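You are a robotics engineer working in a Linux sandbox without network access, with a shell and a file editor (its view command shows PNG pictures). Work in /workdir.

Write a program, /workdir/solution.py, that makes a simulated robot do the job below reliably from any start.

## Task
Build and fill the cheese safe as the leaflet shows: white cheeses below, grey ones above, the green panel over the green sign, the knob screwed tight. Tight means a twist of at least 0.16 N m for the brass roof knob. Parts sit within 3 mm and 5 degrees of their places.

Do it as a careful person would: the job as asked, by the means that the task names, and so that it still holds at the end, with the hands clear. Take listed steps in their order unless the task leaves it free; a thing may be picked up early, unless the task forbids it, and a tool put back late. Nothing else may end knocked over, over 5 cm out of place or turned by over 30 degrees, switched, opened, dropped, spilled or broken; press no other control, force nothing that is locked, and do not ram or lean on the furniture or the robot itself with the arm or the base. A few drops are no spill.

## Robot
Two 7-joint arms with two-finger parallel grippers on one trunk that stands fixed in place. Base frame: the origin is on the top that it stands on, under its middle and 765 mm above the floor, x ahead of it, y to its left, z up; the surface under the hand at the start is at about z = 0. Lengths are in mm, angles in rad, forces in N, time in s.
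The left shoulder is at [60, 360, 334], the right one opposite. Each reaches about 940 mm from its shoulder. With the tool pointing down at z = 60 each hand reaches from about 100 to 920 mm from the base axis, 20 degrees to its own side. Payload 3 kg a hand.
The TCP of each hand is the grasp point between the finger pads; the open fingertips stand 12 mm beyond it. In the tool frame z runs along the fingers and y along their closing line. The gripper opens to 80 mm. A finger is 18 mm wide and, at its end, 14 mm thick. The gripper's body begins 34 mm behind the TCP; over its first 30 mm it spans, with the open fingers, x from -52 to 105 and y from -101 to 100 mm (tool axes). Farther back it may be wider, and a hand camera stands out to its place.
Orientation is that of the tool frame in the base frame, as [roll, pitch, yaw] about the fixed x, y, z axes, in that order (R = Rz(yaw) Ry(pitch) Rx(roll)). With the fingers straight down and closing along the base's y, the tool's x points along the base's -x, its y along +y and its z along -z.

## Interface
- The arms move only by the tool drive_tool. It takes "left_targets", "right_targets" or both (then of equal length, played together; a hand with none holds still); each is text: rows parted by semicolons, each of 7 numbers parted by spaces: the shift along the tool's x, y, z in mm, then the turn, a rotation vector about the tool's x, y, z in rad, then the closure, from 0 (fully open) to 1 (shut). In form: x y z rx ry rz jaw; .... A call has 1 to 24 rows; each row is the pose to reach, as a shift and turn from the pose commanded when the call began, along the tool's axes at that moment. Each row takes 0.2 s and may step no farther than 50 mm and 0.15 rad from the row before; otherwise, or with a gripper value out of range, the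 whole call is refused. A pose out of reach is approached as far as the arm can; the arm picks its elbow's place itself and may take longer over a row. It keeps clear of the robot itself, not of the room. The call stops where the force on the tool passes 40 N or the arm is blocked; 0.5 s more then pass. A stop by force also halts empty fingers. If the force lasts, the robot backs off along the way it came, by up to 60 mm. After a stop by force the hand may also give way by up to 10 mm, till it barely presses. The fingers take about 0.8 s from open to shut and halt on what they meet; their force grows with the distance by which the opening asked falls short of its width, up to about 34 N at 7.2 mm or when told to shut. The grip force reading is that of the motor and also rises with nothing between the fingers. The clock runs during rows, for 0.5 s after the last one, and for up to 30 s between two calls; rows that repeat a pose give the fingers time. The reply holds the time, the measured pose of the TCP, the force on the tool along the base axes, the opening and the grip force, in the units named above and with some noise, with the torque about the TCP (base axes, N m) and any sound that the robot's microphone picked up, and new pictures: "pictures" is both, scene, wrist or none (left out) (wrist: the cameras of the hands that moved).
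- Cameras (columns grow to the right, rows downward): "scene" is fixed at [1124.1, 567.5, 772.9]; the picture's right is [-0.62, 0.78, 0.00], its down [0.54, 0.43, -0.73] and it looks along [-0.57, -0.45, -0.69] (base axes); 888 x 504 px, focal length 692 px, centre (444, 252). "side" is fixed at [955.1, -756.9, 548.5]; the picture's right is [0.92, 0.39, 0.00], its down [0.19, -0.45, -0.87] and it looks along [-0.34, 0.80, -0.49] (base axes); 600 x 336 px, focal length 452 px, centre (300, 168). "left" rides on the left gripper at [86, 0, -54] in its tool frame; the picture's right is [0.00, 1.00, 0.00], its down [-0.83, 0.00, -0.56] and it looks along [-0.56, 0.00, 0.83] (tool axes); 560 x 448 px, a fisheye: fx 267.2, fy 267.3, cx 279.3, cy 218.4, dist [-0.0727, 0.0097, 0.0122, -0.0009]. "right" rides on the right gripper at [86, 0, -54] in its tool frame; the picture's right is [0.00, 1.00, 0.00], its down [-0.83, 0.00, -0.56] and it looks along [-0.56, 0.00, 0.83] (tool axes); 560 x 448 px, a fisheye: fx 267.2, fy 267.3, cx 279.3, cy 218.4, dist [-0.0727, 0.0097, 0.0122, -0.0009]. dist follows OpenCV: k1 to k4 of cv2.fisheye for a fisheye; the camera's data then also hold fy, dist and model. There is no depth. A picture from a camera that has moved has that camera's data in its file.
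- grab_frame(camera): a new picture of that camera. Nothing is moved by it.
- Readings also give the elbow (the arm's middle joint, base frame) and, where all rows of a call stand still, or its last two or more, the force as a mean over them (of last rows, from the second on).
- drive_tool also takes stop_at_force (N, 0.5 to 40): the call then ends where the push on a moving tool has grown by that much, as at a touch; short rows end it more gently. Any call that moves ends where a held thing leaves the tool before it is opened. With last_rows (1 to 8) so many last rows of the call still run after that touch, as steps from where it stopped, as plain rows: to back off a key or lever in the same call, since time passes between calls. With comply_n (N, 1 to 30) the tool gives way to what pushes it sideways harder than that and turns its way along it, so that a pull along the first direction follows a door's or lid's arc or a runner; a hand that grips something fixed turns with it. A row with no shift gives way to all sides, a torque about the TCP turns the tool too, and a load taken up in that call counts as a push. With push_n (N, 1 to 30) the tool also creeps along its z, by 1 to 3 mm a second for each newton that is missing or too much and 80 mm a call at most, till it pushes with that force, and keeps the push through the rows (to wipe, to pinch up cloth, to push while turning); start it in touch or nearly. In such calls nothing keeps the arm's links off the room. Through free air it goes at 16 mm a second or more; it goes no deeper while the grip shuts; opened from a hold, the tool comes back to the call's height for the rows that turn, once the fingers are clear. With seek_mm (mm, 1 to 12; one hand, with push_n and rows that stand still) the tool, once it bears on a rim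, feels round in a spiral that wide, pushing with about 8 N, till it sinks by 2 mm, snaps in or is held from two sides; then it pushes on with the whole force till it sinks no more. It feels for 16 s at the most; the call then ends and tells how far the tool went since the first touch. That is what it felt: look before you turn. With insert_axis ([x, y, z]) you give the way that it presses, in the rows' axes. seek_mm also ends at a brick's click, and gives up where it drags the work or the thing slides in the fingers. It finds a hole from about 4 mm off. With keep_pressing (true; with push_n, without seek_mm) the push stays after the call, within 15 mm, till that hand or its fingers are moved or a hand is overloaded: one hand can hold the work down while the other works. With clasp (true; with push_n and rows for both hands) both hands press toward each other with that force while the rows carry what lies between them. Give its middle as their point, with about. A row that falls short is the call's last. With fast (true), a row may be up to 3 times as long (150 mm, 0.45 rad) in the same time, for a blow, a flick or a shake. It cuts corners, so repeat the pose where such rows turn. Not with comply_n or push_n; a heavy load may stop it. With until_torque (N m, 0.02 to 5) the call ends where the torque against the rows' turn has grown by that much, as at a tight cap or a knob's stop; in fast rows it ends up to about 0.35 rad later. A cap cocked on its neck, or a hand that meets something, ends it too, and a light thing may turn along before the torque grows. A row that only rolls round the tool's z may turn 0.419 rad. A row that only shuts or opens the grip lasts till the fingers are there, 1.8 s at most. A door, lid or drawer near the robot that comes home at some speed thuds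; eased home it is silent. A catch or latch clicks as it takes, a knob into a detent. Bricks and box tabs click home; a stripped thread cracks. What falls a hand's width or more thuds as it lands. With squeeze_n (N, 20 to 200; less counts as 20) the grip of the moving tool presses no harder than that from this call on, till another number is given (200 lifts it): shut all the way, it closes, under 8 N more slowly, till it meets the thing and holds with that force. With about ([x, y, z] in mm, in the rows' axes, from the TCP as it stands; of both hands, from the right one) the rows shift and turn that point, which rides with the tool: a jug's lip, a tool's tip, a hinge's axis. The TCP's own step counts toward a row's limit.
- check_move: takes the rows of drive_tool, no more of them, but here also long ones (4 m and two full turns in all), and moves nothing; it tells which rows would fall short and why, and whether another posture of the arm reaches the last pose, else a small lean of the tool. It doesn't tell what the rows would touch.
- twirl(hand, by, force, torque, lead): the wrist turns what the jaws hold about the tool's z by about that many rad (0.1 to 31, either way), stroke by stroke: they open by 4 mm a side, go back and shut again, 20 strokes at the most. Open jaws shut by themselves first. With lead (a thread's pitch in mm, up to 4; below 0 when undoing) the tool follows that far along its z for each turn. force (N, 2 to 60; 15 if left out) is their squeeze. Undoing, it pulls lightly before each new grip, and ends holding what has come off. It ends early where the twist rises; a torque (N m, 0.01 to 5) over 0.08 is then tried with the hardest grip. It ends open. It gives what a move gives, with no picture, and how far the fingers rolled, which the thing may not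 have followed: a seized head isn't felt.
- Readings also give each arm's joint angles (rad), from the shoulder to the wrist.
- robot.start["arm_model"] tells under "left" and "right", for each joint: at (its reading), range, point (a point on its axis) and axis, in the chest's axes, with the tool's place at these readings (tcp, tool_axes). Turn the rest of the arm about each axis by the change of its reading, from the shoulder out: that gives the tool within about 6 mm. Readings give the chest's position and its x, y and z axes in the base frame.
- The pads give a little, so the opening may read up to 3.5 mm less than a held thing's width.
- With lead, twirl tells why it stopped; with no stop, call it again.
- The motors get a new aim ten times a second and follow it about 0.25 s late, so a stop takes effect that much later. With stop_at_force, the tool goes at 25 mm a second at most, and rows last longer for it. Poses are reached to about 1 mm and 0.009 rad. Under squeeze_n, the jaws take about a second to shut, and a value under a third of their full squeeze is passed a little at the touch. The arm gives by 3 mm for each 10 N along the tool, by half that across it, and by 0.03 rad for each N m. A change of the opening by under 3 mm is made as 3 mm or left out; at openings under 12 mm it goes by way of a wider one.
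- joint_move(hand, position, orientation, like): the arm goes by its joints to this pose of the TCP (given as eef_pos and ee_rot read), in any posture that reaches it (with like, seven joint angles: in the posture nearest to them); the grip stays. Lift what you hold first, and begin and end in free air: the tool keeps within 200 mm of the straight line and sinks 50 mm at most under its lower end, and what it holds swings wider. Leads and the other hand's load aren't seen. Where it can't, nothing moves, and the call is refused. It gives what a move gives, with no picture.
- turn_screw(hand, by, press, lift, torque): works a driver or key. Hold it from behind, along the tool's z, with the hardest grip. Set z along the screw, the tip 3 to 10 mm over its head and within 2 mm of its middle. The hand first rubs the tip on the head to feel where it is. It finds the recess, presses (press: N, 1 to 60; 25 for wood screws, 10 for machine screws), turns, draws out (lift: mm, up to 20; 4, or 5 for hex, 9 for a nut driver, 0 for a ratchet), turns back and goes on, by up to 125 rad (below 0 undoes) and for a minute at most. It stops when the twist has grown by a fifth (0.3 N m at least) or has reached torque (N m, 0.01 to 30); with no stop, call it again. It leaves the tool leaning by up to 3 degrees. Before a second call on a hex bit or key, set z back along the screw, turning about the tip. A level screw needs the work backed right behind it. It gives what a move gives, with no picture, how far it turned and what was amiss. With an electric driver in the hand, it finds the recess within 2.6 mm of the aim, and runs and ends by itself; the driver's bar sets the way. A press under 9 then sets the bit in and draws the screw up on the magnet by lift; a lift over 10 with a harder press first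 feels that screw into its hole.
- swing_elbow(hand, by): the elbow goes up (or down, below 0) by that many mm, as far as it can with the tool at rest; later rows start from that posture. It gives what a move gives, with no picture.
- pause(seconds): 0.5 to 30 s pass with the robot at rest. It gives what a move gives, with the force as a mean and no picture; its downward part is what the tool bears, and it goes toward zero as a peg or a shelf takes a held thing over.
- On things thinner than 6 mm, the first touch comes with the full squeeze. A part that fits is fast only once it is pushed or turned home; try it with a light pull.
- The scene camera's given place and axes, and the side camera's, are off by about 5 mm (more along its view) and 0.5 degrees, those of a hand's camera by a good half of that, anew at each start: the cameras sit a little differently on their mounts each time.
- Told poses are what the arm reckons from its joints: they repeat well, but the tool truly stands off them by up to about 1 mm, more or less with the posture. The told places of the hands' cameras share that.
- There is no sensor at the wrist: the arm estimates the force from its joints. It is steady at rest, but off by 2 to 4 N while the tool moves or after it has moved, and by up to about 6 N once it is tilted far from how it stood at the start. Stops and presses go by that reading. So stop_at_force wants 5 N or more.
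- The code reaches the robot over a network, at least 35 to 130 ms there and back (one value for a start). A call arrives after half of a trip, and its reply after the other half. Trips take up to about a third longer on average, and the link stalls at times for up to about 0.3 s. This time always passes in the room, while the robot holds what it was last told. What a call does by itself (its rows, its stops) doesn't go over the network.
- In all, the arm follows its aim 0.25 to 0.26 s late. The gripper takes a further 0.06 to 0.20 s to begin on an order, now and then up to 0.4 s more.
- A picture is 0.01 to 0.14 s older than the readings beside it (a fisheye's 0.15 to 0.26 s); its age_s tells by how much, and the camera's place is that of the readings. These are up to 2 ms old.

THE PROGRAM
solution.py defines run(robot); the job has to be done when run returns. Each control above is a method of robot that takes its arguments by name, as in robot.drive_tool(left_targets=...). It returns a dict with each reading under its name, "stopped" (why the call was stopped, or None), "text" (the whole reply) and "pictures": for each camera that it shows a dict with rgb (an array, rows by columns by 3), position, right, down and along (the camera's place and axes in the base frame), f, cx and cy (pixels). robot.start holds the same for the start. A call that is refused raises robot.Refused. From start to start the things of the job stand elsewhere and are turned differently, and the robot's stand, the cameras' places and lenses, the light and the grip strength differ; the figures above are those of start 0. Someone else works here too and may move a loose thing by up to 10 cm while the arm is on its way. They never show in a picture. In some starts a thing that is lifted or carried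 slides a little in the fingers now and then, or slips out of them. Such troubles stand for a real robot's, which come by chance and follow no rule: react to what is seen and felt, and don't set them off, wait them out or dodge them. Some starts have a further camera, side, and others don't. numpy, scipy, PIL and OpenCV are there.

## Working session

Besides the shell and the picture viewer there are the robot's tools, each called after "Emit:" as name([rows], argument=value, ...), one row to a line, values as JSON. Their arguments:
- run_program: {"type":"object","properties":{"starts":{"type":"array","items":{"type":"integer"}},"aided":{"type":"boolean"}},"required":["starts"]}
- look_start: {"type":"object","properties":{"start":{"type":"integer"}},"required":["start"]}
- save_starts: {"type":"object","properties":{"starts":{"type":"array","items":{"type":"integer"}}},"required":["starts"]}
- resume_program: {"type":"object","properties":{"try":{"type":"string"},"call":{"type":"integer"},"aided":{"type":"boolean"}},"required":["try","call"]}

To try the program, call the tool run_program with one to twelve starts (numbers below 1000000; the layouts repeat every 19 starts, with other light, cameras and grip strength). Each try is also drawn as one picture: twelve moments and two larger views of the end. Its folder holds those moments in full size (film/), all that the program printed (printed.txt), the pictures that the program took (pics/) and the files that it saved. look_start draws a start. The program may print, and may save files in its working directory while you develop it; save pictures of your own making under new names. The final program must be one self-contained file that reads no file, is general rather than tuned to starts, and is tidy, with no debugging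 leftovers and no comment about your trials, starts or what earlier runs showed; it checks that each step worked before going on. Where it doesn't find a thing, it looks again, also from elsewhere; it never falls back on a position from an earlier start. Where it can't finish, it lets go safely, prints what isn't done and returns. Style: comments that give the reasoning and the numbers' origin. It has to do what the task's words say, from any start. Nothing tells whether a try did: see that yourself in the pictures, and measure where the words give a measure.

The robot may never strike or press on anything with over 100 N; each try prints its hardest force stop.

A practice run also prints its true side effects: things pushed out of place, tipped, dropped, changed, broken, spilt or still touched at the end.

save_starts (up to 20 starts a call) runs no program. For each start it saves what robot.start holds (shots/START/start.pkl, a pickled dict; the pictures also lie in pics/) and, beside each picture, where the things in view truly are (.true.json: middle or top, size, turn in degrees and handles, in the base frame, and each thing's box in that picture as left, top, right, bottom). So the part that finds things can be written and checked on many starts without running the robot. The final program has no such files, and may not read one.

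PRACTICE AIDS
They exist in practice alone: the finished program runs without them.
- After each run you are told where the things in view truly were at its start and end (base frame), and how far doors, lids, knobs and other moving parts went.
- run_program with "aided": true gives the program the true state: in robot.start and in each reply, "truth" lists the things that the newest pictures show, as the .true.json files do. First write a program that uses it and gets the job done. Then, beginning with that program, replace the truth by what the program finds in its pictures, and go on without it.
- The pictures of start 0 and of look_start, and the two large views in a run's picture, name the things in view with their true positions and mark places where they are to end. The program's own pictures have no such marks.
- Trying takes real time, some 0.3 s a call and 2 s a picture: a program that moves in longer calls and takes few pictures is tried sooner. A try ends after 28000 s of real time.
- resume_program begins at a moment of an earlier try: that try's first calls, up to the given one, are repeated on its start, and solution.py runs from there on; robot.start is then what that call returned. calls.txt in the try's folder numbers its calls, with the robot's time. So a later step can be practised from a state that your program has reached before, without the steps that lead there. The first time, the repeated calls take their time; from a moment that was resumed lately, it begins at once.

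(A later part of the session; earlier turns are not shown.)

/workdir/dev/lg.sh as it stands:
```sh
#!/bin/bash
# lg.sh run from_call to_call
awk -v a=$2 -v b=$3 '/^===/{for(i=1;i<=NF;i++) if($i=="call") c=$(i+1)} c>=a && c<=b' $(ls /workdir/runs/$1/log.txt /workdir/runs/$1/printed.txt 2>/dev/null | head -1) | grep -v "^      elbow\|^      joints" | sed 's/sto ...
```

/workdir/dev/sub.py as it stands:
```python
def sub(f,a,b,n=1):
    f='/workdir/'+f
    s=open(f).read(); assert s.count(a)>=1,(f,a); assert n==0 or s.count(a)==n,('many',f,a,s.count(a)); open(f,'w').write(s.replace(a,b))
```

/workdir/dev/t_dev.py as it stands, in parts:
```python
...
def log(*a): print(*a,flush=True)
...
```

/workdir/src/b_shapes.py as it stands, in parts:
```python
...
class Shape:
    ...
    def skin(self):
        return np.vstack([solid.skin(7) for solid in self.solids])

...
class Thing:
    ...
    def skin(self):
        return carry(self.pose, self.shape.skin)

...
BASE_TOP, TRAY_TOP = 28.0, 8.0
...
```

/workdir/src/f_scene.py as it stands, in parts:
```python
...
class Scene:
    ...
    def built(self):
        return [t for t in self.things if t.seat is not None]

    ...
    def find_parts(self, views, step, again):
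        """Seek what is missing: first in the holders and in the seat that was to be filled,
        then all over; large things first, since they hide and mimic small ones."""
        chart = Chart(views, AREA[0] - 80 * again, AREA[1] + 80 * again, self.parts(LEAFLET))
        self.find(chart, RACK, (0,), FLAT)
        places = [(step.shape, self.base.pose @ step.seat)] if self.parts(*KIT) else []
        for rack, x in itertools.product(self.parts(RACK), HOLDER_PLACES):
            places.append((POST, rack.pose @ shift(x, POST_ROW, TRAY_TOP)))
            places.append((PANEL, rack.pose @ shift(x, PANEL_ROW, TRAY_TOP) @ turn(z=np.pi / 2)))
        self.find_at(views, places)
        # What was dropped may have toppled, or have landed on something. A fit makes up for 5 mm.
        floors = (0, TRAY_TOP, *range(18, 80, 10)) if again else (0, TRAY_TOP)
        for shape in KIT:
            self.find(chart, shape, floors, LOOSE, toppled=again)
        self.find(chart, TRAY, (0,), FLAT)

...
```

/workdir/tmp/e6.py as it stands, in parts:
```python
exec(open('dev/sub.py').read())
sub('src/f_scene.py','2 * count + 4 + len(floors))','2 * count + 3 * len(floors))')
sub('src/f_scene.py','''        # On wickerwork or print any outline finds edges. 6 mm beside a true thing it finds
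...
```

```bash
cd /workdir && sed -n 301,600p src/g_job.py; cat dev/t_dev.py dev/guard.py
```

```text
        share = self.sight(part, views, FLAT if part.flat else leeway(3, 0.02, 0.02, 0.05))
        views.append(arm.move(grasp.pose(low), step=25, look=True))
        self.sight(part, views, FLAT if part.flat else LOOSE, share)
        self.settle(arm, grasp.pose(low - 4), np.zeros(3), 0.6)
        way = grasp.pose()[:3, 3] - grasp.pose(low - 4)[:3, 3]
        if arm.feel(shift(*way) @ arm.aim, 7, step=10):
            raise Trouble("the fingers met something beside the %s" % part.name)
        view = arm.look()
        share, pose = self.scene.trial(view, part, part.pose, leeway(2, 0.02, 0.02, 0.05))
        log('  between %.2f' % share, delta(part.pose, pose))  #D
        if self.scene.shows(view, part) and (share < 0.35 or apart(pose @ grasp.hold, grasp.pose())[0] > 3.5):
            raise Trouble("the %s is not between the fingers" % part.name)
        # Cheese is held with the softest grip there is.
        arm.grip(0, squeeze_n=20 if part.shape is CHEESE else 200)
        log('  grip', arm.opening, arm.reply[arm.name + '_finger_force'], arm.force)  #D
        if not grasp.width - 4 < arm.opening < grasp.width + 2:
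            raise Trouble("the fingers did not close on the %s" % part.name)
        part.suspect = False
        arm.take(part, grasp.hold)
        self.see_held(arm, arm.move(shift(*unit(-way) * 25) @ arm.aim, step=6, look=True))

    # ------------------------------------------------------------ setting it in

    def see_held(self, arm, view):
        """Fit the held part. One picture tells its height and its swing between the pads worse
        than the grasp did: a slide counts only if it is over 1.3 mm or 1.2 degrees and fits better."""
        part, scene, was = arm.held, self.scene, arm.held.pose
        if not scene.shows(view, part):
            return
        fits = [scene.trial(view, part, was, np.array([0.7, 1, 0.05, 0.004, 0.002, 0.004]))]
        for drop in range(0, 30 if part.shape is POST else 20, 5):
            share, pose = scene.trial(view, part, shift(z=-drop) @ was, np.array([1, 1, 2, 0.004, 0.006, 0.004]))
            if (was - pose)[2] @ np.r_[part.shape.pivot, 1] > 1.3:
                fits.append((share - 0.03, pose))
        for swing in (-0.15, -0.06, 0.06, 0.15):
            share, pose = scene.trial(view, part, arm.pose @ turn(y=swing) @ arm.in_hand, np.array([2, 1, 3, 0.01, 0.05, 0.01]))
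            if apart(was, pose)[1] > rad(1.2):
                fits.append((share - 0.1, pose))
        share, pose = max(fits, key=lambda f: f[0])
        log('  held %.2f' % fits[0][0], delta(inv(arm.pose) @ was @ part.hold, inv(arm.pose) @ pose @ part.hold), 'SLID %.2f' % share if pose is not fits[0][1] else '')  #D
        if share < 0.4:
            raise Trouble("the %s is not in the hand as it was" % part.name)
        arm.carry_at(pose)

    def see_safe(self, view):
        scene, old = self.scene, self.scene.base.pose
        if scene.shows(view, scene.base, *scene.built()):
            share = scene.refine_safe([view], leeway(3, 0.3, 0.002, 0.02))
            log('  safe %.2f' % share, delta(old, scene.base.pose))  #D
            if share < SEEN:
                scene.put_base(old)
                raise Trouble("the safe is not where it was")

    def height(self, arm, goal):
        """How far the held part is above the pose goal."""
        return arm.held.pivot[2] - carry(goal, arm.held.shape.pivot)[2]

    def lower(self, arm, goal, entry):
        """Lower the held part till it bears on something. Stops act 0.25 s late, so it creeps
        where it may touch. Cheese dents from 7 N on and is let go just short of its place."""
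        legs = [(0.3, 2)] if arm.held.shape is CHEESE else [(entry - 3, 1), (3, 4), (-4, 1)]
        for height, pace in legs:
            way = self.height(arm, goal) - height
            if way > 0 and (arm.feel(shift(z=-way) @ arm.aim, 7, pace) or self.height(arm, goal) > height + 2):
                break
            if height > 50:
                # A panel that has one corner on a post swings in the fingers with next to no force.
                before = arm.in_hand
                self.see_held(arm, arm.look())
                if apart(before, arm.in_hand)[1] > rad(1.2):
                    break
        log('  down: h %.1f' % self.height(arm, goal), arm.force)  #D

    def let_go(self, arm):
        """Open and rise; returns the view of what was left there."""
        if arm.held.shape is PANEL:
            # On its edge a panel tips over from 3.6 degrees on. Fingers that open by only 3 mm
            # a side catch it at 2.3 degrees; they wait till it has stopped rocking.
            arm.release(6.5)
            arm.follow([arm.aim] * 8 + arm.line(arm.aim, shift(z=21) @ arm.aim, 3))
            return arm.move(shift(z=24) @ arm.aim, step=12, look=True)
        arm.release(12)
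        return arm.move(shift(z=8) @ arm.aim, shift(z=45) @ arm.aim, step=15, look=True)

    def place(self, arm, step):
        part, scene = arm.held, self.scene
        hold = inv(arm.in_hand)
        effort, seat = min(self.set_downs(arm, step, part, hold, arm.width, least=-1),
                           key=lambda o: o[0] + 0.3 * abs(arm.roll(scene.base.pose @ o[1] @ hold) - arm.roll(arm.aim)))
        if effort == np.inf:
            self.chances = 0
            raise Trouble("the %s cannot be set in as it is held" % part.name)

        def over(height):
            return shift(z=step.entry + height) @ scene.base.pose @ seat @ inv(arm.in_hand)

        def see(view):
            self.see_held(arm, view)
            self.see_safe(view)

        def is_in():
            # The knob goes half way down the stud before its thread begins.
            limit = 9 if part.shape is KNOB else min(2.5, step.entry - 2)
            return self.height(arm, scene.base.pose @ seat) < limit

        self.begin(arm, over(-step.entry))
        # Cheese passes the tab beside its ring; the roof would hide the safe and looks from aside.
        first = over(36 if part.shape is CHEESE else 20) @ shift(x=-35 * (part.shape is ROOF))
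        see(self.travel(arm, first, look=True))
        if step.play < 1 and part.shape is not ROOF:
            see(arm.move(over(3), step=10, look=True))
        # What bears on a rim is looked at again, and then tried a little to each side.
        for x, y in ((0, 0), (0, 0), (0.9, 0), (-0.9, 0), (0, 0.8), (0, -0.8)):
            self.settle(arm, over(2.5) @ shift(x, y), carry(arm.in_hand @ inv(seat) @ step.seat, np.zeros(3)), step.play / 2.5)
            log('  settled', delta(scene.base.pose @ seat, part.pose))  #D
            self.lower(arm, scene.base.pose @ seat, step.entry)
            if not is_in():
                see(arm.look())
            if is_in():
                break
            arm.move(shift(z=step.entry + 3 - self.height(arm, scene.base.pose @ seat)) @ arm.aim, step=5)
        else:
            raise Trouble("the %s does not go in" % part.name)
        if part.shape is KNOB:
            self.tighten(arm)
        view = self.let_go(arm)
        part.pose, part.flat = scene.base.pose @ seat, False
        self.confirm(view, step, part, seat)

    def tighten(self, arm):
        """The thread is six turns long. A twist that rises within the first two means that the
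        knob is cocked. The twist reads up to 0.08 N m off, hence 0.25 for the 0.16 asked."""
        rolled = 0.0
        for _ in range(8):
            angle, stopped = arm.twirl(15, 0.25)
            rolled += angle
            if stopped and rolled > 4 * np.pi:
                return
            if stopped:
                arm.twirl(-rolled - 3, 0.25)
                rolled = 0.0
            if rolled > 20 * np.pi:
                break
        self.let_go(arm)
        raise Trouble("the knob does not come tight")

    def confirm(self, view, step, part, seat):
        """The part is in if the picture fits no other pose clearly better than its seat.
        The knob has already shown by its twist that it is."""
        scene = self.scene
        self.see_safe(view)
        seated = scene.trial(view, part, scene.base.pose @ seat, leeway(0.6, 0.4, 0.01, 0.2 if part.shape is KNOB else 0.01))[0]
        free, part.pose = scene.trial(view, part, scene.base.pose @ seat, LOOSE)
        log('  check %.2f free %.2f' % (seated, free), delta(scene.base.pose @ seat, part.pose))  #D
        if seated < max(SEEN, free - 0.15) and part.shape is not KNOB:
            raise Trouble("the %s does not sit in its place" % part.name)
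        part.seat, part.pose, step.done = seat, scene.base.pose @ seat, True

    def spare_place(self, arm):
        """A pose in which the held part can rest out of the way and is easy to take again,
        upright if the hold allows it; else the one it had."""
        part, hold = arm.held, inv(arm.in_hand)
        rest = min(part.shape.twins, key=lambda T: ((T @ hold)[2, 2].round(2), apart(T, np.eye(4))[1]))
        if (rest @ hold)[2, 2] > -0.4 and part.shape is CHEESE and arm.width > 30:
            # From 23 degrees on, a cheese on its rim falls onto its face once it is let go.
            rest = hand_down(0, rad(45)) @ arm.in_hand
            rest = shift(*-carry(rest, CHEESE.pivot)[:2], -carry(rest, CHEESE.skin)[:, 2].min()) @ rest
        elif (rest @ hold)[2, 2] > -0.4:
            rest = min((part.shape.fallen @ T for T in part.shape.twins), key=lambda T: (T @ hold)[2, 2])
        rated, held = [], part.pose
        for goal in self.scene.free_places(part, rest):
            if any(np.all(np.less(apart(goal, other), (60, 0.6))) for _, other in rated):
                continue
            if self.effort(arm, [shift(z=z) @ goal @ hold for z in (0, 20, 60)], arm.width + 12, [part]) < 3:
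                part.pose = goal
                grasp, part.pose = self.plan([part]), held
                rated.append((grasp.effort if grasp else np.inf, goal))
                log('    spot', show(goal), '%.1f' % rated[-1][0])  #D
                # Grasps that suit an upright part cost less than 15.
                if rated[-1][0] < 15 or len(rated) == 20:
                    break
        return min(rated, key=lambda place: place[0])[1] if rated else arm.origin

    def set_aside(self, arm):
        part, goal = arm.held, self.spare_place(arm)
        log('  aside', part.name, show(goal))  #D
        self.begin(arm, goal @ inv(arm.in_hand))
        self.see_held(arm, self.travel(arm, shift(z=20) @ goal @ inv(arm.in_hand), look=True))
        arm.move(shift(z=6) @ goal @ inv(arm.in_hand), step=6)
        self.lower(arm, goal, 3)
        if self.height(arm, goal) > 3:
            raise Trouble("the %s met something on the free spot" % part.name)
        view = self.let_go(arm)
        part.pose = goal
        self.scene.level(part)
        if part.flat:
            self.sight(part, [view], FLAT)
        else:
            self.scene.things.remove(part)
            self.unsure = True

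    # ------------------------------------------------------------ the steps

    def advance(self, step):
        """One go at a step, from wherever the last one ended."""
        scene = self.scene
        arm = next((arm for arm in self.arms if arm.held), None)
        if not arm:
            for arm in self.arms:
                self.straighten(arm)
            parts = [t for t in scene.loose() if t.name == step.name]
            if not parts:
                raise Trouble("no %s is in sight" % step.name)
            for part in parts:
                # A part that a doubtful picture disowned may sit in its place after all.
                if part.shape is not KNOB and part.shape.distance(carry(inv(scene.base.pose @ step.seat), part.skin)).max() < 2:
                    part.seat, step.done = step.seat, True
                    return
            grasp = self.plan(parts, step)
            self.chances = 2 if grasp else 0
            grasp = grasp or self.plan_room(parts)
            if not grasp:
                raise Trouble("no %s can be reached" % step.name)
            arm = grasp.arm
            self.pick(grasp)
        if self.chances:
            self.chances -= 1
            self.place(arm, step)
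        else:
            self.set_aside(arm)

    def do(self, step):
        """After any trouble the hands back off and the table is looked over anew."""
        for _ in range(10):
            try:
                if self.unsure:
                    self.take_stock()
                self.advance(step)
            except (Trouble, self.robot.Refused) as trouble:
                print("%s: %s; looking again." % (step.name, trouble))
                self.failed += self.trying
                self.trying, self.unsure = [], True
            if step.done:
                break
        return step.done

    def finish(self):
        """Whatever is still held is put down, and the hands go clear."""
        for arm, action in itertools.product(self.arms, (self.back_off, self.put_down, self.park)):
            try:
                action(arm)
            except (Trouble, self.robot.Refused) as trouble:
                print("While clearing up: %s." % trouble)

    def put_down(self, arm):
        """On a free spot, or else back where it was taken: there is surely something under it."""
        try:
            if arm.held:
                self.set_aside(arm)
        finally:
            if arm.held:
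                self.travel(arm, shift(z=30) @ arm.origin @ inv(arm.in_hand))
                arm.feel(shift(z=-35) @ arm.aim, 7, step=2)
                self.let_go(arm)


def run(robot):
    job = Job(robot)
    for step in job.steps:
        if not job.do(step):
            break
    job.finish()
    undone = [step.name for step in job.steps if not step.done]
    print("Not done: %s." % ", ".join(undone) if undone else "The cheese safe is built and filled, and its knob is tight.")


import json
G=None
def log(*a): print(*a,flush=True)
def show(T): return '%s yaw %.1f tilt %.1f'%(T[:3,3].round(1),np.degrees(yaw_of(T)),np.degrees(tilt_of(T)))
def delta(A,B): return '%s %s'%((B[:3,3]-A[:3,3]).round(1),np.degrees(rotvec(B@inv(A))).round(1))
SHAPES={s.name:s for s in (BASE,DISH,SHELF,CHEESE,POST,PANEL,ROOF,KNOB,RACK,TRAY,LEAFLET)}
def state(job):
    T=job.scene.things
    return dict(things=[(t.shape.name,t.name,t.pose,t.seat) for t in T],flat=[t.flat for t in T],wood=job.scene.wood,done=[s.done for s in job.steps],
                mounts={a.name:a.mount for a in job.arms},arms={a.name:(a.aim,a.jaw) for a in job.arms},n=G._n,unsure=job.unsure,surveys=job.surveys,chances=job.chances,
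                taken={a.name:a.origin for a in job.arms},held={a.name:(T.index(a.held),a.in_hand,a.width) for a in job.arms if a.held})
def restore(job,st):
    for k,(sh,name,pose,seat) in enumerate(st['things']):
        t=Thing(SHAPES[sh],pose); t.name=name; t.seat=seat; job.scene.things.append(t); t.flat=st['flat'][k] if 'flat' in st else seat is None
    if job.scene.parts(BASE): job.scene.base=job.scene.parts(BASE)[0]
    job.scene.wood=st['wood']; job.unsure=st.get('unsure',False); job.surveys=st.get('surveys',1); job.chances=st.get('chances',0)
    for s,k in zip(job.steps,st['done']): s.done=k is not None and k is not False
    for a in job.arms:
        a.mount=st['mounts'][a.name]; a.aim,a.jaw=st['arms'][a.name]
        if a.name in st.get('held',{}): k,a.in_hand,a.width=st['held'][a.name]; a.held=job.scene.things[k]; a.held.hold=inv(a.in_hand); a.origin=st.get('taken',{}).get(a.name)
def run(robot):
    global G
    import sys
    real=sys.stdout; sys.stdout=open('log.txt','w',buffering=1)
    try: last=run2(robot)
    finally:
        sys.stdout.close(); sys.stdout=real
        print(open('log.txt').read()[-json.load(open('/workdir/tmp/cfg.json')).get('echo',0)-len(LAST[0]):])
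LAST=['']
def run2(robot):
    global G
    cfg=json.load(open('/workdir/tmp/cfg.json'))
    G=Guard(robot,cfg.get('budget',1100)); states={}
    start=robot.start
    if cfg.get('resume'):
        D=pickle.load(open('/workdir/runs/%s/shots.pkl'%cfg['resume'][0],'rb')); start=D['start']
        G.start={**start,**{k:v for k,v in robot.start.items() if k!='pictures'}}
    job=Job(G); look=Arm.view; tally=[]
    def spy(arm):
        v=look(arm); G.shots[-1]['state']=state(job); return v
    Arm.view=spy
    def marked(name):
        f=getattr(Job,name)
        def g(self,*a):
            states[G._n]=state(job); log('===',name,*[x.name for x in a],'call',G._n,'t %.0f real %.0f'%(G.last['clock'],time.time()-G.t0))
            try: return f(self,*a)
            except Trouble as e: tally.append('%s@%d'%(e,G._n)); raise
        setattr(Job,name,g)
    marked('advance'); marked('take_stock')
    try:
        if cfg.get('resume'): G._n=cfg['resume'][1]; restore(job,D['states'][G._n])
        if cfg.get('pre'): exec(cfg['pre'],{**globals(),**locals()})
        for k,step in enumerate(job.steps[:cfg.get('steps',99)]):
            if not step.done and not job.do(step): break
        job.finish()
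    except Budget as e: log('BUDGET','call',G._n)
    finally:
        pickle.dump(dict(shots=G.shots,start=start,states=states,mounts={a.name:a.mount for a in job.arms}),open('shots.pkl','wb'))
        LAST[0]=('done %d/16 real %.0f calls %d %s'%(sum(s.done for s in job.steps),time.time()-G.t0,G._n,tally))[:500]+'\n'; print(LAST[0],end='')
def drop(job,k,pivot,pitch=None,yaw=0.0,kinds=None,arm=None,roll=0.0):
    """dev: take the part of step k, carry its pivot to this place (hand at this yaw and pitch), open"""
    step=job.steps[k]; parts=[t for t in job.scene.loose() if t.name==step.name]; sh=step.shape; kept=sh.grasps; arms=job.arms
    if kinds: sh.grasps=[kept[i] for i in kinds]
    if arm: job.arms=[getattr(job,arm)]
    g=job.plan(parts); sh.grasps=kept; job.arms=arms; job.pick(g); a=g.arm
    T=hand_down(yaw,rad(pitch))@turn(x=rad(roll)) if pitch is not None else a.aim
    T=shift(*(np.array(pivot,float)-carry(T@a.in_hand,sh.pivot)))@T
    log('DROP room',job.room(a,T,a.opening+20)); job.begin(a,T); job.travel(a,shift(z=25)@T); a.move(T,step=8); part=a.held; log('DROP',show(part.pose))
    a.release(20); a.follow([a.aim]*4); job.scene.things.remove(part); job.unsure=True; job.trying=[]
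def stage(job,k,drops):
    """dev: instead of setting the part of step k in, drop it at each of these pivots in turn"""
    place=Job.place; drops=list(drops); count=[0]
    def fake(self,a,step):
        if not drops: return place(self,a,step)
        p=drops.pop(0); p=carry(self.scene.base.pose,p[1:]) if p[0]=='b' else np.array(p,float); part=a.held; best=None
        for yaw in np.arange(12)*np.pi/6:
            T=turn(z=yaw)@a.aim; T=shift(*(p-carry(T@a.in_hand,part.shape.pivot)))@T
            c=a.strain(T)*20-min(self.room(a,T,a.opening+12),15)+0.5*abs(wrap(yaw))
            if best is None or c<best[0]: best=c,T
        T=best[1]; self.begin(a,T); self.travel(a,T); log('DROP',part.name,show(part.pose),'room %.0f'%self.room(a,T,a.opening))
        a.release(12); a.follow([a.aim]*4); self.scene.things.remove(part); self.trying=[]; count[0]=0
        raise Trouble('DROPPED')
    Job.place=fake; step=job.steps[k]
    while not step.done and count[0]<4:
        count[0]+=1
        try:
            if job.unsure: job.take_stock()
            job.advance(step)
        except Trouble as e: log('%s: %s'%(step.name,e)); job.failed+=job.trying; job.trying,job.unsure=[],True
    Job.place=place
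    if not step.done: raise Budget()
import pickle, time, os
np.set_printoptions(precision=2, suppress=True, linewidth=170)
class Budget(BaseException): pass
class Guard:
    """dev only: call budget + log"""
    def __init__(s,robot,limit): s._r=robot; s._n=0; s._limit=limit; s.start=robot.start; s.Refused=robot.Refused; s.shots=[]; s.t0=time.time(); s.last=robot.start
    def __getattr__(s,k):
        f=getattr(s._r,k)
        def g(**kw):
            s._n+=1
            if s._n>s._limit: raise Budget()
            r=f(**kw); s.last=r
            for c,p in (r.get('pictures') or {}).items(): s.shots.append(dict(n=s._n,cam=c,pic=p,read={a:b for a,b in r.items() if a!='pictures'}))
            return r
        return g
```

```bash
cd /workdir && echo '{"steps":99}' > tmp/cfg.json && ls runs | wc -l && python - <<'E'
import glob,re,collections
cnt=collections.Counter(); 
for f in sorted(glob.glob('runs/0[23][0-9]_start*/log.txt')):
    r=f.split('/')[1]
    if r[:3] not in('024','032','034'): continue
    cur=None; ev=[]; k=0
    for l in open(f):
        m=re.match(r'=== advance (.*) call',l)
        if m: cur=m.group(1)
        if l.startswith('  grip'): k+=1
        if 'SLID' in l:
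            m=re.search(r'held [\d.]+ \[(.*?)\]',l); v=[float(x) for x in m.group(1).split()]
            ev.append('%d:%s %.0f'%(k,cur,v[2]))
        if 'slipped' in l and 'looking again' in l: ev.append('%d:%s OUT'%(k,cur))
    if ev: print(r,ev)
E
```

```text
94
032_start44 ['1:dish -1', '1:dish 2', '13:plain panel 3', '14:green panel 2']
032_start45 ['2:white cheese 1', '3:white cheese 1', '3:white cheese 3', '5:grey cheese 1', '14:plain panel 5']
032_start46 ['5:grey cheese 1', '7:grey cheese 1', '15:green panel 2']
032_start48 ['5:grey cheese 1', '6:grey cheese 1', '14:green panel 2']
032_start49 ['2:white cheese OUT', '3:white cheese -0', '3:white cheese 4', '8:post 19', '8:post 6', '12:plain panel 5', '16:roof 2']
032_start51 ['3:white cheese OUT', '6:grey cheese 1', '15:plain panel 4', '16:green panel 4']
032_start53 ['1:dish -2', '1:dish 2']
032_start55 ['1:dish 6', '1:dish -6', '10:post 12', '13:plain panel 4', '15:green panel 2']
032_start56 ['1:dish 1', '5:grey cheese 1', '6:grey cheese 1', '14:green panel 2']
032_start61 ['5:grey cheese 1']
032_start69 ['5:grey cheese 1', '6:grey cheese -3', '6:grey cheese 3', '7:grey cheese 1', '17:knob 1', '17:knob -3']
034_start54 ['13:plain panel 5']
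034_start57 ['2:white cheese -0', '5:grey cheese 1']
034_start62 ['6:grey cheese OUT', '7:grey cheese 1', '14:plain panel 3']
034_start66 ['3:white cheese OUT', '4:white cheese -0', '7:grey cheese OUT']
034_start70 ['2:white cheese -0', '7:grey cheese -1']
034_start74 ['5:shelf OUT', '16:green panel 2']
034_start83 ['6:grey cheese 1', '12:plain panel -3', '12:plain panel -4', '12:plain panel 3', '16:knob 1']
```

```bash
cd /workdir && for r in 036 037 038 039 040 041 042 043 044; do grep -h "found\|DROP" runs/${r}_*/log.txt 2>/dev/null | cut -c1-110 | sed "s/^/$r /"; done; cat runs/034_start88/calls.txt | wc -l; grep "===" runs/034_start88/log.txt | cut -c1-70
```

```text
037    found cheese [620.6 160.8   0. ] yaw -0.0 tilt 0.0 1.25
039 DROP room -1.9774872941964956
039 DROP [700.2  88.8  28.3] yaw -1.6 tilt 79.9
039    found cheese [689.7 102.4   8. ] yaw -0.0 tilt 0.0 0.89
040    found cheese [689.   91.5  20. ] yaw 86.4 tilt 90.0 1.12
040    found cheese [699.1 -59.4   0. ] yaw -0.0 tilt 0.0 1.30
040    found cheese [696.6  17.5   0. ] yaw 0.0 tilt 0.0 1.30
043 DROP grey cheese [525.  107.1  68.7] yaw -120.0 tilt 0.2 room 0
043 grey cheese: DROPPED
043    found cheese [558.8 179.1   0. ] yaw 0.0 tilt 0.0 1.27
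043 DROP grey cheese [481.8  71.4 108.8] yaw 29.9 tilt 0.1 room 11
043 grey cheese: DROPPED
043    found cheese [478.   72.3  76.5] yaw 0.0 tilt 5.4 1.23
043 DROP grey cheese [580.3  16.7  68.8] yaw 60.2 tilt 9.0 room 5
043 grey cheese: DROPPED
043    found cheese [659.6   3.2   0. ] yaw 0.0 tilt 0.0 1.29
043 DROP grey cheese [ 399.1 -269.4   78.4] yaw 0.1 tilt 0.2 room 22
043 grey cheese: DROPPED
043    found cheese [ 211.9 -171.1   20. ] yaw -4.0 tilt 90.0 1.27
043 done 5/16 real 528 calls 345 ['DROPPED@149', 'DROPPED@177', 'DROPPED@206', 'DROPPED@237', 'no grey cheese can 
044 DROP dish [ 619.9 -100.7   62.6] yaw 172.9 tilt 0.1 room 27
044 dish: DROPPED
044    found dish [ 620.8 -100.9   19.9] yaw 173.9 tilt 9.6 1.08
044 DROP dish [554.3  -9.   72.1] yaw 174.5 tilt 10.5 room 34
044 dish: DROPPED
044    found dish [553.9  -7.9  28.9] yaw 173.2 tilt 0.5 1.21
044 DROP dish [498.   45.7  52.4] yaw 173.5 tilt 0.5 room 24
044 dish: DROPPED
044    found dish [498.5  45.7  28. ] yaw 173.5 tilt 0.5 1.25
044    found cheese [447.2 245.8   8. ] yaw -0.0 tilt 0.0 1.48
044 DROP shelf [ 619.9 -199.    61.2] yaw 88.8 tilt 0.5 room 20
044 shelf: DROPPED
044    found shelf [ 607.9 -198.7    8. ] yaw 97.2 tilt 0.0 1.24
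044    found knob [509.  386.6  78.1] yaw -0.3 tilt 2.1 0.76
044 DROP shelf [511.5 -60.5  79.8] yaw 97.2 tilt 0.2 room 31
044 shelf: DROPPED
044    found shelf [511.  -60.5  27.7] yaw 97.2 tilt 0.4 1.18
044    found knob [ 585.1 -163.5    8. ] yaw 22.1 tilt 0.0 1.22
044 DROP shelf [496.4  47.8  74.9] yaw 97.4 tilt 0.4 room 18
044 shelf: DROPPED
044    found shelf [499.7  49.3  29.3] yaw 93.4 tilt 2.0 1.23
044 done 4/16 real 684 calls 291 ['DROPPED@43', 'DROPPED@71', 'DROPPED@99', 'the white cheese is not where it was@
363
=== take_stock call 0 t 0 real 0
=== advance dish call 32 t 61 real 139
=== advance white cheese call 48 t 113 real 211
=== advance white cheese call 64 t 151 real 271
=== advance shelf call 81 t 189 real 332
=== advance grey cheese call 102 t 232 real 399
=== advance grey cheese call 118 t 269 real 457
=== advance grey cheese call 134 t 315 real 540
=== advance post call 151 t 360 real 605
=== advance post call 169 t 399 real 676
=== advance post call 191 t 445 real 759
=== advance post call 212 t 489 real 845
=== advance plain panel call 233 t 534 real 925
=== advance plain panel call 252 t 576 real 984
=== advance plain panel call 275 t 628 real 1058
=== advance green panel call 295 t 673 real 1123
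=== advance roof call 319 t 726 real 1201
=== advance knob call 337 t 768 real 1263
```

```bash
cd /workdir && ls runs | tr '\n' ' '; echo; grep -il "panel slipped" runs/*/printed.txt runs/*/log.txt 2>/dev/null; for f in runs/024_*/printed.txt; do echo $f $(grep -c . $f); grep -i "slid\|slipped" $f | cut -c1-150; done | head -60
```

```text
002_start0 003_start0 004_start0 005_start0 006_start19 006_start20 007_start19 007_start20 008_start21 008_start22 008_start23 008_start24 008_start25 008_start26 008_start27 008_start28 008_start29 009_start21 010_start21 011_start21 012_start21 013_start21 014_start21 015_start21 016_start21 017_start21 018_start20 018_start24 018_start30 019_start24 020_start24 021_start20 021_start21 021_start28 021_start31 021_start32 021_start33 022_start0 023_start0 024_start34 024_start35 024_start36 024_start37 024_start38 024_start39 024_start40 024_start41 024_start42 024_start43 024_start47 024_start50 025_start37 026_start37 027_start42 028_start42 029_start42 030_start42 031_start42 032_start44 032_start45 032_start46 032_start48 032_start49 032_start51 032_start52 032_start53 032_start55 032_start56 032_start61 032_start69 033_start48 033_start53 034_start54 034_start57 034_start58 034_start59 034_start60 034_start62 034_start66 034_start70 034_start74 034_start80 034_start83 034_start88 035_start66 036_start66 037_start66 038_start88 039_start88 040_start88 041_start88 042_start88 043_start88 044_start88 
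runs/021_start21/printed.txt
runs/024_start34/printed.txt 281
  held 0.62 [-1.4 -0.1  0.9] [0. 0. 0.] SLID 0.64
  held 0.66 [-1.4  0.   0.9] [-0.   0.1 -0. ] SLID 0.76
  held 0.67 [0.5 0.2 2.4] [ 0.1 -0.  -0. ] SLID 0.72
runs/024_start35/printed.txt 269
  held 0.46 [-1.7  0.4  0.9] [-0.   0.1 -0. ] SLID 0.48
  held 0.74 [-0.4 -0.1  1.4] [-0.1  0.6  0. ] SLID 0.76
runs/024_start36/printed.txt 96
runs/024_start37/printed.txt 80
  held 0.48 [0.8 0.  1.5] [-0.3  0.3  0.2] SLID 0.50
runs/024_start38/printed.txt 281
  held 0.45 [0.2 0.1 1.9] [-0.   5.  -0.2] SLID 0.46
white cheese: the white cheese slipped out of the fingers; looking again.
  held 0.62 [-0.2  0.7 -0.3] [ 0.  -1.8  0. ] SLID 0.69
  held 0.72 [-1.3 -0.   0.8] [-0.  0.  0.] SLID 0.78
  held 0.45 [-0.9 -0.   3.6] [ 0.1  0.3 -0. ] SLID 0.73
done 16/16 real 1332 ['the white cheese slipped out of the fingers@63']
runs/024_start39/printed.txt 283
  held 0.41 [-1.6 -0.1  2.1] [ 0.  0. -0.] SLID 0.74
  held 0.43 [-1.  -0.1  0.9] [-0. -0.  0.] SLID 0.54
  held 0.70 [-1.4 -0.1  0.8] [-0.  0.  0.] SLID 0.74
runs/024_start40/printed.txt 310
  held 0.24 [-0.3 -0.2  2.7] [-0.   4.2  0. ] SLID 0.70
  held 0.44 [-3.2  0.7  1.6] [-0.  -0.2 -0. ] SLID 0.49
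  held 0.73 [1.9 0.1 1.2] [-0.  -8.2 -0. ] SLID 0.75
  held 0.71 [-0.6 -0.1  1.4] [-0. -3. -0.] SLID 0.74
runs/024_start41/printed.txt 270
  held 0.49 [-2.7  0.2  3.8] [-0. -0. -0.] SLID 0.78
  held 0.58 [-1.8  0.3  1.1] [-0.  0. -0.] SLID 0.63
  held 0.55 [-1.2  0.2  0.9] [-0.  0. -0.] SLID 0.71
runs/024_start42/printed.txt 319
  held 0.67 [1.9 0.1 0. ] [-0.  -3.5 -0. ] SLID 0.70
  held 0.68 [ 0.   0.6 -0.5] [-0.1 -1.7 -0. ] SLID 0.80
  held 0.62 [-1.5  0.1  0.9] [-0.   0.1  0. ] SLID 0.65
  held 0.65 [ 0.4  0.1 -0.2] [ 0.   1.2 -0. ] SLID 0.66
runs/024_start43/printed.txt 262
  held 0.67 [-1.3  0.5  0.9] [-0.  0. -0.] SLID 0.72
  held 0.61 [-1.5 -0.3  1. ] [-0. -0. -0.] SLID 0.68
runs/024_start47/printed.txt 282
  held 0.59 [-1.6  0.2  1.2] [-0.  0.  0.] SLID 0.68
  held 0.75 [-0.6  0.   1.9] [-0.   0.5  0.2] SLID 0.76
  held 0.71 [-0.9 -0.2  2.2] [-0.   0.3  0. ] SLID 0.72
  held 0.42 [ 0.4  0.  -0.9] [ 0.6  1.6 -0.2] SLID 0.49
runs/024_start50/printed.txt 278
  held 0.68 [-1.4  0.1  1.1] [-0.  0. -0.] SLID 0.77
  held 0.66 [-1.6 -0.1  0.9] [ 0.  -0.1 -0. ] SLID 0.68
  held 0.69 [-1.3 -0.   0.9] [-0.  0. -0.] SLID 0.77
```

```bash
cd /workdir && grep -n -B14 -A8 "panel slipped" runs/021_start21/printed.txt | cut -c1-170 | head -60; echo; grep -n -B10 -A3 "shelf slipped" runs/034_start74/log.txt | cut -c1-170 | head -30;  grep -n -B8 -A2 "cheese slipped" runs/034_start62/log.txt runs/032_start51/log.txt -h | cut -c1-170 | head -40
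```

```text
240-  held 0.88 [-0.1 -0.  -0. ] [-0.  0.  0.] free 0.88 [-0.  -0.   0.1] [-0.  0.  0.]
241-  safe 0.74 [0.4 0.3 0.1] [ 0.   0.  -0.1]
242-  settled [-0.8  0.1 96.8] [ 0.1 -0.2 -0.2]
243-      stop: stopped in row 8 (left hand): the force on the tool changed by as much as was asked; the commanded pose now lies on the row's line, as far along as th sho
244-  down: h 0.5 [-1.2 -2.2 -2.6]
245-  safe 0.71 [-0.7 -0.3 -0. ] [-0.1  0.  -0.1]
246-  check 0.78 free 0.84 [ 1.7 -3.   1.3] [-2.1 -0.6 -0.2]
247-=== advance green panel call 345 t 747 real 880
248-plan green panel for seat left [607.5 409.4   8. ] yaw 88.9 tilt 0.0 hand .5] yaw -91.1 tilt 0.0 open 22 cost 0.4
249-  look 0.86 [-0.8  0.6 -0. ] [0.  0.  0.1]
250-  look 0.83 [ 0.1 -0.2 -0. ] [ 0.   0.  -0.1]
251-  between 0.83 [-0.2  0.4 -0. ] [ 0.3  0.2 -0.2]
252-  grip 5.1 44.0 [-1.3  0.1 -2.4]
253-      stop: stopped in row 6 (left hand): the held thing left the tool; the commanded pose is now the measured one short [-1.4  1.4 -0.4] [-0.2  0.1  0. ] F [-1.   0.
254:green panel: the green panel slipped out of the fingers; looking again.
255-=== take_stock call 355 t 766 real 895
256-   tried [0.34 0.23 0.28 0.74 0.33]
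257-=== advance green panel call 373 t 798 real 928
258-plan green panel for seat left [606.8 409.4   8. ] yaw 88.8 tilt 0.0 hand 5.5] yaw 88.8 tilt 0.0 open 22 cost 0.8
259-  look 0.85 [ 0.1  0.2 -0. ] [-0.  -0.  -0.1]
260-  look 0.80 [-0.1  0.2 -0. ] [-0. -0.  0.]
261-  between 0.85 [ 0.2  0.2 -0. ] [-0.  -0.2 -0. ]
262-  grip 5.1 44.4 [ 0.2 -1.4 -3. ]
--
301-  held 0.68 [0.4 0.3 0. ] [0.2 0.4 0. ] SLID 0.80 [-0.6 -0.6  1.3] [ 0.6  0.  -0.1]
302-  held 0.66 [-0.1 -0.1 -0. ] [ 0.   0.1 -0.1] free 0.67 [-0.1  0.1 -0.2] [-0.1  0.1 -0.1]
303-  safe 0.80 [ 0.1 -0.7 -0.1] [-0.1  0.2  0.1]
304-  held 0.62 [ 0.2  0.2 -0. ] [ 0.1 -0.3 -0.1] free 0.63 [ 0.2  0.5 -0.4] [ 0.  -0.3 -0.1]
305-  safe 0.80 [ 0.   0.5 -0.2] [ 0.1 -0.   0. ]
306-  settled [ 0.  -0.2 16.2] [ 0.  -0.1  0.2]
307-      stop: stopped in row 2 (right hand): the force on the tool changed by as much as was asked; the commanded pose now lies on the row's line, as far along as t sho
308-  down: h 8.0 [-1.8 -0.8  0. ]
309-  twirl 14.992 None [517.7  65.9 185.4] [-3.3  0.  -1.1] 45.1
310-  twirl 14.992 None [517.6  66.7 183.3] [-1.4  1.3 -0.6] 45.1
311-  twirl 7.418 the twist at the wrist rose to the torque asked for [517.3  66.6 182.1] [-1.6  0.2 -2.6] 45.4
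312-  safe 0.79 [-0.2 -0.1  0.1] [-0.  -0.  -1.2]
313-  check 0.77 free 0.77 [-0.2  0.9 -0. ] [-0.3  0.3  0.6]
314-                                                                                                                                                                      
315:done 16/16 real 1394 ['the grey cheese slipped out of the fingers@122', 'the green panel slipped out of the fingers@355', 'there is no free way for the right hand@404

115-=== advance shelf call 115 t 272 real 483
116-plan shelf for seat right [ 643.9 -239.6    8. ] yaw 1.6 tilt 0.0 hand 9.5] yaw 91.6 tilt 0.0 open 28 cost 0.3
117-      joints [ 0.  -0.5 -0.1  2.7 -0.   0.9 -0. ] [440. 390. 291.] swing 0.04
118-      joints [ 0.1  0.4  0.1  2.  -0.1  0.7 -1.4] [ 644. -239.  163.] swing 0.04
119-  look 0.78 [-0.1  0.1 -0. ] [ 0. -0.  0.]
120-  look 0.79 [-0.   0.1 -0. ] [0. 0. 0.]
121-  between 0.77 [-0.3  0.5 -0. ] [0.5 0.1 0.1]
122-  grip 12.2 36.9 [0.5 1.  0.9]
123-  held 0.76 [0.6 0.  0. ] [ 0.  -0.2 -0.1] 
124-      stop: stopped in row 3 (right hand): the held thing left the tool; the commanded pose is now the measured one short [ 112.3 -267.7    0.1] [   0.2    0.4 -112.1
125:shelf: the shelf slipped out of the fingers; looking again.
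126-=== take_stock call 125 t 302 real 520
127-      joints [0.3 0.3 0.  1.8 0.3 1.3 0.8] [ 584. -109.  301.] swing 0.01
128-      joints [ 0.3 -0.2  0.1  2.4  0.3  1.3  0.8] [ 424. -150.  320.] swing 0.02
--
363-  safe 0.75 [-0.1  0.  -0.3] [ 0. -0.  0.]
364-  settled [ 0.1  0.  15.1] [-0.2 -0.2  0.1]
365-      stop: stopped in row 2 (right hand): the force on the tool changed by as much as was asked; the commanded pose now lies on the row's line, as far along as t sho
366-  down: h 6.9 [3.5 1.  2. ]
367-  twirl 14.992 None [530.6  27.1 186.4] [ 1.7  0.6 -0.7] 45.2
368-  twirl 14.992 None [531.3  27.5 183.4] [ 0.2  2.  -0.6] 45.2
369-  twirl 7.802 the twist at the wrist rose to the torque asked for [531.   27.1 183.1] [1.6 0.9 0.3] 45.2
370-  safe 0.73 [-1.3 -0.6  0.3] [-0.   0.2 -0.8]
371-  check 0.74 free 0.74 [-0.3  1.2 -0.3] [-0.2 -0.5  0.1]
372-      joints [-0.2 -0.5  0.1  2.7  0.1  0.9 -0.1] [ 440. -390.  290.] swing 0.04
373:done 16/16 real 1843 calls 405 ['the shelf is not where it was@101', 'the shelf slipped out of the fingers@125']
123-plan grey cheese for seat left [580.3 243.3   8. ] yaw -0.0 tilt 0.0 hand ] yaw -105.0 tilt 15.0 open 56 cost 6.5
124-      joints [ 0.1  0.3  0.2  2.2 -0.6  0.6 -1.1] [580. 243. 109.] swing 0.07
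125-  look 0.76 [-0.6  0.3 -0. ] [-0. -0. -0.]
126-  look 0.68 [ 0.1 -0.   0. ] [-0. -0. -0.]
127-  between 0.61 [0.2 0.1 0. ] [ 0.1 -0.2  0. ]
128-  grip 38.5 19.6 [-0.1  1.7 -0.2]
129-  held 0.74 [ 0.  -0.2  0. ] [-0. -0.  0.] 
130-      stop: stopped in row 4 (left hand): the held thing left the tool; the commanded pose is now the measured one short [ 28.9 179.8  -0.2] [0.1 0.3 8.4] F [-0.8  0.
131:grey cheese: the grey cheese slipped out of the fingers; looking again.
132-=== take_stock call 138 t 303 real 511
133-      joints [-0.2 -0.5  0.1  2.7  0.1  0.9 -0.1] [440. 390. 290.] swing 0.05
--
338-      stop: stopped in row 2 (right hand): the force on the tool changed by as much as was asked; the commanded pose now lies on the row's line, as far along as t sho
339-  down: h 6.9 [ 0.8 -1.   1.5]
340-  twirl 14.992 None [537.6  36.8 185.7] [ 0.3 -0.2  0.6] 45.0
341-  twirl 14.992 None [536.5  36.2 183.3] [ 0.5 -1.2 -0.7] 45.2
342-  twirl 7.418 the twist at the wrist rose to the torque asked for [537.6  36.3 182.1] [ 1.8 -0.4  0.2] 45.2
343-  safe 0.75 [-0.4 -1.6  0.2] [-0.1 -0.1 -0.7]
344-  check 0.73 free 0.73 [0.5 0.5 0.1] [-0.1  0.1  0.2]
345-      joints [ 0.3 -0.5 -0.4  2.7 -0.2  1.   0.1] [ 438. -389.  290.] swing 0.20
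346:done 16/16 real 1726 calls 386 ['the grey cheese slipped out of the fingers@138']
--
70-=== advance white cheese call 74 t 163 real 250
71-plan white cheese for seat left [511.1 250.1   8. ] yaw 0.0 tilt 0.0 hand ] yaw -105.0 tilt 45.0 open 56 cost 6.7
72-      joints [ 0.3  0.3  0.2  2.4 -1.   1.  -0.6] [510. 251. 108.] swing 0.06
73-  look 0.91 [ 0.1 -0.5 -0. ] [-0.  0.  0.]
74-  look 0.89 [-0.3  0.  -0. ] [-0.  0.  0.]
75-  between 0.86 [ 0.3  0.  -0. ] [-0.3  0.2  0. ]
76-  grip 38.6 17.2 [2.  2.2 2.6]
77-      stop: stopped in row 7 (left hand): the held thing left the tool; the commanded pose is now the measured one short [-0.8  0.2 -0.1] [ 0.2 -0.1 -0.1] F [0.1 0.1 1
78:white cheese: the white cheese slipped out of the fingers; looking again.
79-=== take_stock call 83 t 181 real 276
80-      joints [ 0.  -0.5 -0.1  2.7 -0.1  1.  -0. ] [440. 390. 290.] swing 0.04
--
347-      stop: stopped in row 2 (right hand): the force on the tool changed by as much as was asked; the commanded pose now lies on the row's line, as far along as t sho
348-  down: h 6.2 [-0.4 -0.1  0.2]
349-  twirl 14.992 None [585.   68.4 187. ] [ 0.1 -0.8  0. ] 45.2
350-  twirl 14.992 None [584.9  67.5 185.1] [ 0.3  0.7 -0.1] 45.2
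351-  twirl 7.61 the twist at the wrist rose to the torque asked for [585.7  67.4 184.7] [ 0.7 -0.4  0.7] 45.2
352-  safe 0.79 [ 0.2 -0.4 -0.2] [ 0.   0.  -1.4]
```

```bash
cd /workdir && grep -n -B3 "held thing left" runs/*/printed.txt runs/*/log.txt | grep "held thing left" | cut -c1-60,150-260 | head -30; python - <<'E'
import glob,re
for f in sorted(glob.glob('runs/*/log.txt')+glob.glob('runs/02[14]*/printed.txt')):
    L=open(f).read().splitlines()
    for i,l in enumerate(L):
        if 'slipped out' in l and 'looking again' in l:
            j=i
            while not L[j].startswith('  grip') and j>0: j-=1
            print(f, l[:14], [x[:70] for x in L[j+1:i]])
E
```

```text
runs/020_start24/printed.txt:6:      stop: stopped in row 3 ort [ 0.8 -0.4  0. ] [-0.02  0.04 -0.06] F [ 0.6 -0.8  1.1] T [-0.05, -0.03, -0.13] 
runs/020_start24/printed.txt:7:free 0.05 ang -0.049 aim -0.0the held thing left the tool; the commanded pose is now the measured one 
runs/021_start21/printed.txt:85:      stop: stopped in row 6ort [-1.6 -1.1 -0. ] [ 0.   0.1 -0.2] F [ 1.5  1.4 -3.3] T [0.28, 0.14, -0.08] 
runs/021_start21/printed.txt:253:      stop: stopped in row hort [-1.4  1.4 -0.4] [-0.2  0.1  0. ] F [-1.   0.8 -2.1] T [-0.16, -0.07, -0.1] 
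runs/021_start28/printed.txt:41:      stop: stopped in row 6ort [ 74.4 215.9  -0.3] [ 0.1  0.3 36.3] F [ 1.3 -0.9 -1. ] T [0.03, 0.17, -0.31] 
runs/021_start28/printed.txt:110:      stop: stopped in row hort [-0.2 -0.3  0. ] [-0.2 -0.1 -0. ] F [ 1.1 -0.8 -1.7] T [0.39, 0.06, -0.22] 
runs/021_start28/printed.txt:123:      stop: stopped in row hort [ 20.8 140.9   0.8] [ 18.5   4.4 -96.8] F [ 0.1 -1.2 -1.1] T [0.16, 0.07, -0.42] 
runs/024_start38/printed.txt:41:      stop: stopped in row 7ort [134.6 149.5   0.8] [ 0.2 -0.4 48. ] F [-0.3 -1.4 -0.5] T [0.27, -0.04, -0.01] 
runs/032_start49/log.txt:78:      stop: stopped in row 8 (le[ 0.4 -0.2  0.3] [-0.2 -0.2  0.3] F [-0.6  0.8 -0.5] T [0.06, -0.08, -0.04] 
runs/032_start51/log.txt:77:      stop: stopped in row 7 (le[-0.8  0.2 -0.1] [ 0.2 -0.1 -0.1] F [0.1 0.1 1.4] T [-0.38, 0.05, -0.2] 
runs/034_start62/log.txt:130:      stop: stopped in row 4 (l [ 28.9 179.8  -0.2] [0.1 0.3 8.4] F [-0.8  0.5 -0.3] T [0.13, 0.06, 0.12] 
runs/034_start66/log.txt:74:      stop: stopped in row 11 (l [-13.7  74.1   0.8] [ 23.1  -7.7 -75. ] F [-1.4  0.3 -1. ] T [0.06, -0.22, -0.13] 
runs/034_start66/log.txt:146:      stop: stopped in row 10 (t [14.8 93.3  0.2] [ 28.4  -0.9 -82.4] F [-2.3  2.4 -1.2] T [-0.08, -0.28, -0.31] 
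runs/034_start74/log.txt:124:      stop: stopped in row 3 (rt [ 112.3 -267.7    0.1] [   0.2    0.4 -112.1] F [ 0.5  1.7 -0.9] T [-0.22, 0.06, 0.07] 
runs/021_start21/printed.txt grey cheese: t ['      stop: stopped in row 6 (left hand): the held thing left the tool']
runs/021_start21/printed.txt green panel: t ['      stop: stopped in row 6 (left hand): the held thing left the tool']
runs/021_start28/printed.txt white cheese:  ['  held 0.82 [ 0.5  0.1 -0. ] [-0.2  0.1 -0. ] free 0.84 [ 0.4  0.  -0.', '      stop: stopped in row 6 (left hand): the held thing left the tool']
runs/021_start28/printed.txt grey cheese: t ['      stop: stopped in row 7 (left hand): the held thing left the tool']
runs/021_start28/printed.txt grey cheese: t ['  held 0.40 [0.8 0.9 0. ] [0.3 0.5 0. ] SLID 0.51 [ 1.4 -0.9 -2.9] [-2', '      stop: stopped in row 7 (left hand): the held thing left the tool']
runs/024_start38/printed.txt white cheese:  ['  held 0.78 [-0.5  0.6 -0. ] [-0. -0.  0.] ', '      stop: stopped in row 7 (left hand): the held thing left the tool']
runs/032_start49/log.txt white cheese:  ['      stop: stopped in row 8 (left hand): the held thing left the tool']
runs/032_start51/log.txt white cheese:  ['      stop: stopped in row 7 (left hand): the held thing left the tool']
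runs/034_start62/log.txt grey cheese: t ['  held 0.74 [ 0.  -0.2  0. ] [-0. -0.  0.] ', '      stop: stopped in row 4 (left hand): the held thing left the tool']
runs/034_start66/log.txt white cheese:  ['  held 0.73 [-0.3  0.8 -0. ] [ 0. -0.  0.] ', '      stop: stopped in row 11 (left hand): the held thing left the too']
runs/034_start66/log.txt grey cheese: t ['  held 0.69 [-0.2  0.7  0. ] [0. 0. 0.] ', '      stop: stopped in row 10 (left hand): the held thing left the too']
runs/034_start74/log.txt shelf: the she ['  held 0.76 [0.6 0.  0. ] [ 0.  -0.2 -0.1] ', '      stop: stopped in row 3 (right hand): the held thing left the too']
```

```bash
cd /workdir && grep "^plan\|found" runs/034_start88/log.txt | cut -c1-130 | tail -22; cat dev/sh.sh; ls runs/034_start88 | head -20
```

```text
   found cheese [524.  247.8   8. ] yaw 0.0 tilt 0.0 1.51
   found cheese [684.1 244.2   8. ] yaw 0.0 tilt 0.0 1.48
   found cheese [604.  245.9   8. ] yaw 0.0 tilt 0.0 1.19
   found cheese [490.5 418.    8. ] yaw -0.0 tilt 0.0 1.09
   found tray [ 552.7 -262.9    0. ] yaw 178.7 tilt 0.0 1.19
plan dish for seat right [ 685.1 -213.7    8. ] yaw 173.1 tilt 0.0 hand 6.5] yaw 83.1 tilt 0.0 open 28 cost 0.2
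plan white cheese for seat left [684.1 244.2   8. ] yaw 0.0 tilt 0.0 hand 5] yaw -45.0 tilt 30.0 open 56 cost 6.3
plan white cheese for seat left [524.  247.8   8. ] yaw 0.0 tilt 0.0 hand ] yaw -105.0 tilt 45.0 open 56 cost 6.7
plan shelf for seat right [ 653.3 -337.1    8. ] yaw 88.7 tilt 0.0 hand 9.5] yaw -1.3 tilt 0.0 open 28 cost 0.3
plan grey cheese for seat left [604.  245.9   8. ] yaw 0.0 tilt 0.0 hand 5] yaw -90.0 tilt 45.0 open 56 cost 6.7
plan plain panel None left [447.6 413.6   8. ] yaw 88.6 tilt 0.0 hand .5] yaw -91.4 tilt 0.0 open 22 cost 0.9
plan grey cheese for seat left [490.5 418.    8. ] yaw -0.0 tilt 0.0 hand 5] yaw 165.0 tilt 45.0 open 56 cost 16.9
plan post for seat left [604.9 305.7   8. ] yaw -1.1 tilt 0.0 hand . ] yaw -91.1 tilt 0.0 open 38 cost 0.4
plan post for seat left [525.2 307.3   8. ] yaw -3.8 tilt 0.0 hand . ] yaw -93.8 tilt 0.0 open 38 cost 0.4
plan post for seat left [685.2 304.1   8. ] yaw -2.6 tilt 0.0 hand . ] yaw -92.6 tilt 0.0 open 38 cost 0.4
plan post for seat left [445.4 309.5   8. ] yaw -0.5 tilt 0.0 hand 9. ] yaw -0.5 tilt 0.0 open 38 cost 0.6
plan plain panel for seat left [602.2 248.3   8. ] yaw -0.3 tilt 0.0 hand 5.5] yaw -0.3 tilt 0.0 open 22 cost 0.3
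plan plain panel for seat left [687.6 408.3   8. ] yaw 88.5 tilt 0.0 hand .5] yaw -91.5 tilt 0.0 open 22 cost 0.4
plan plain panel for seat left [527.8 411.6   8. ] yaw 88.6 tilt 0.0 hand .5] yaw -91.4 tilt 0.0 open 22 cost 0.4
plan green panel for seat left [607.6 409.7   8. ] yaw 88.5 tilt 0.0 hand .5] yaw -91.5 tilt 0.0 open 22 cost 0.4
plan roof for seat right [ 412.  -318.6    7.5] yaw 52.9 tilt 2.9 hand .9] yaw 52.7 tilt 12.7 open 49.6 cost 1.5
plan knob for seat right [ 584.8 -164.2    8. ] yaw 21.8 tilt 0.0 hand 1. ] yaw 66.8 tilt 0.0 open 46 cost 0.2
#!/bin/bash
# short log: sh.sh run from to
bash /workdir/dev/lg.sh $1 $2 $3 ${4:-130} | grep -v "spot\|^ look\|^ held\|^ safe\|^ settled\|^ grip\|^ between\|^ tried\|^ down\|^=== advance"
calls.txt
film
film.png
log.txt
pics
printed.txt
shots.pkl
solution.py
```

```bash
cd /workdir && python - <<'E'
exec(open('dev/sub.py').read())
sub('src/f_scene.py','''        floors = (0, TRAY_TOP, *range(18, 80, 10)) if again else (0, TRAY_TOP)
''','''        top = max([80] + [t.skin[:, 2].max() + 6 for t in self.built()])
        floors = (0, TRAY_TOP, *np.arange(18, top, 10)) if again else (0, TRAY_TOP)
''')
import json
json.dump({"steps":15,"resume":["034_start88",319],"budget":700,"echo":0,"pre":"\nstage(job,14,[(470,-260,100),('b',-165,0,165),('b',-55,10,165)])\n"},open('tmp/cfg.json','w'))
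E
python dev/build.py guard.py t_dev.py
```

```text
2000 lines
```

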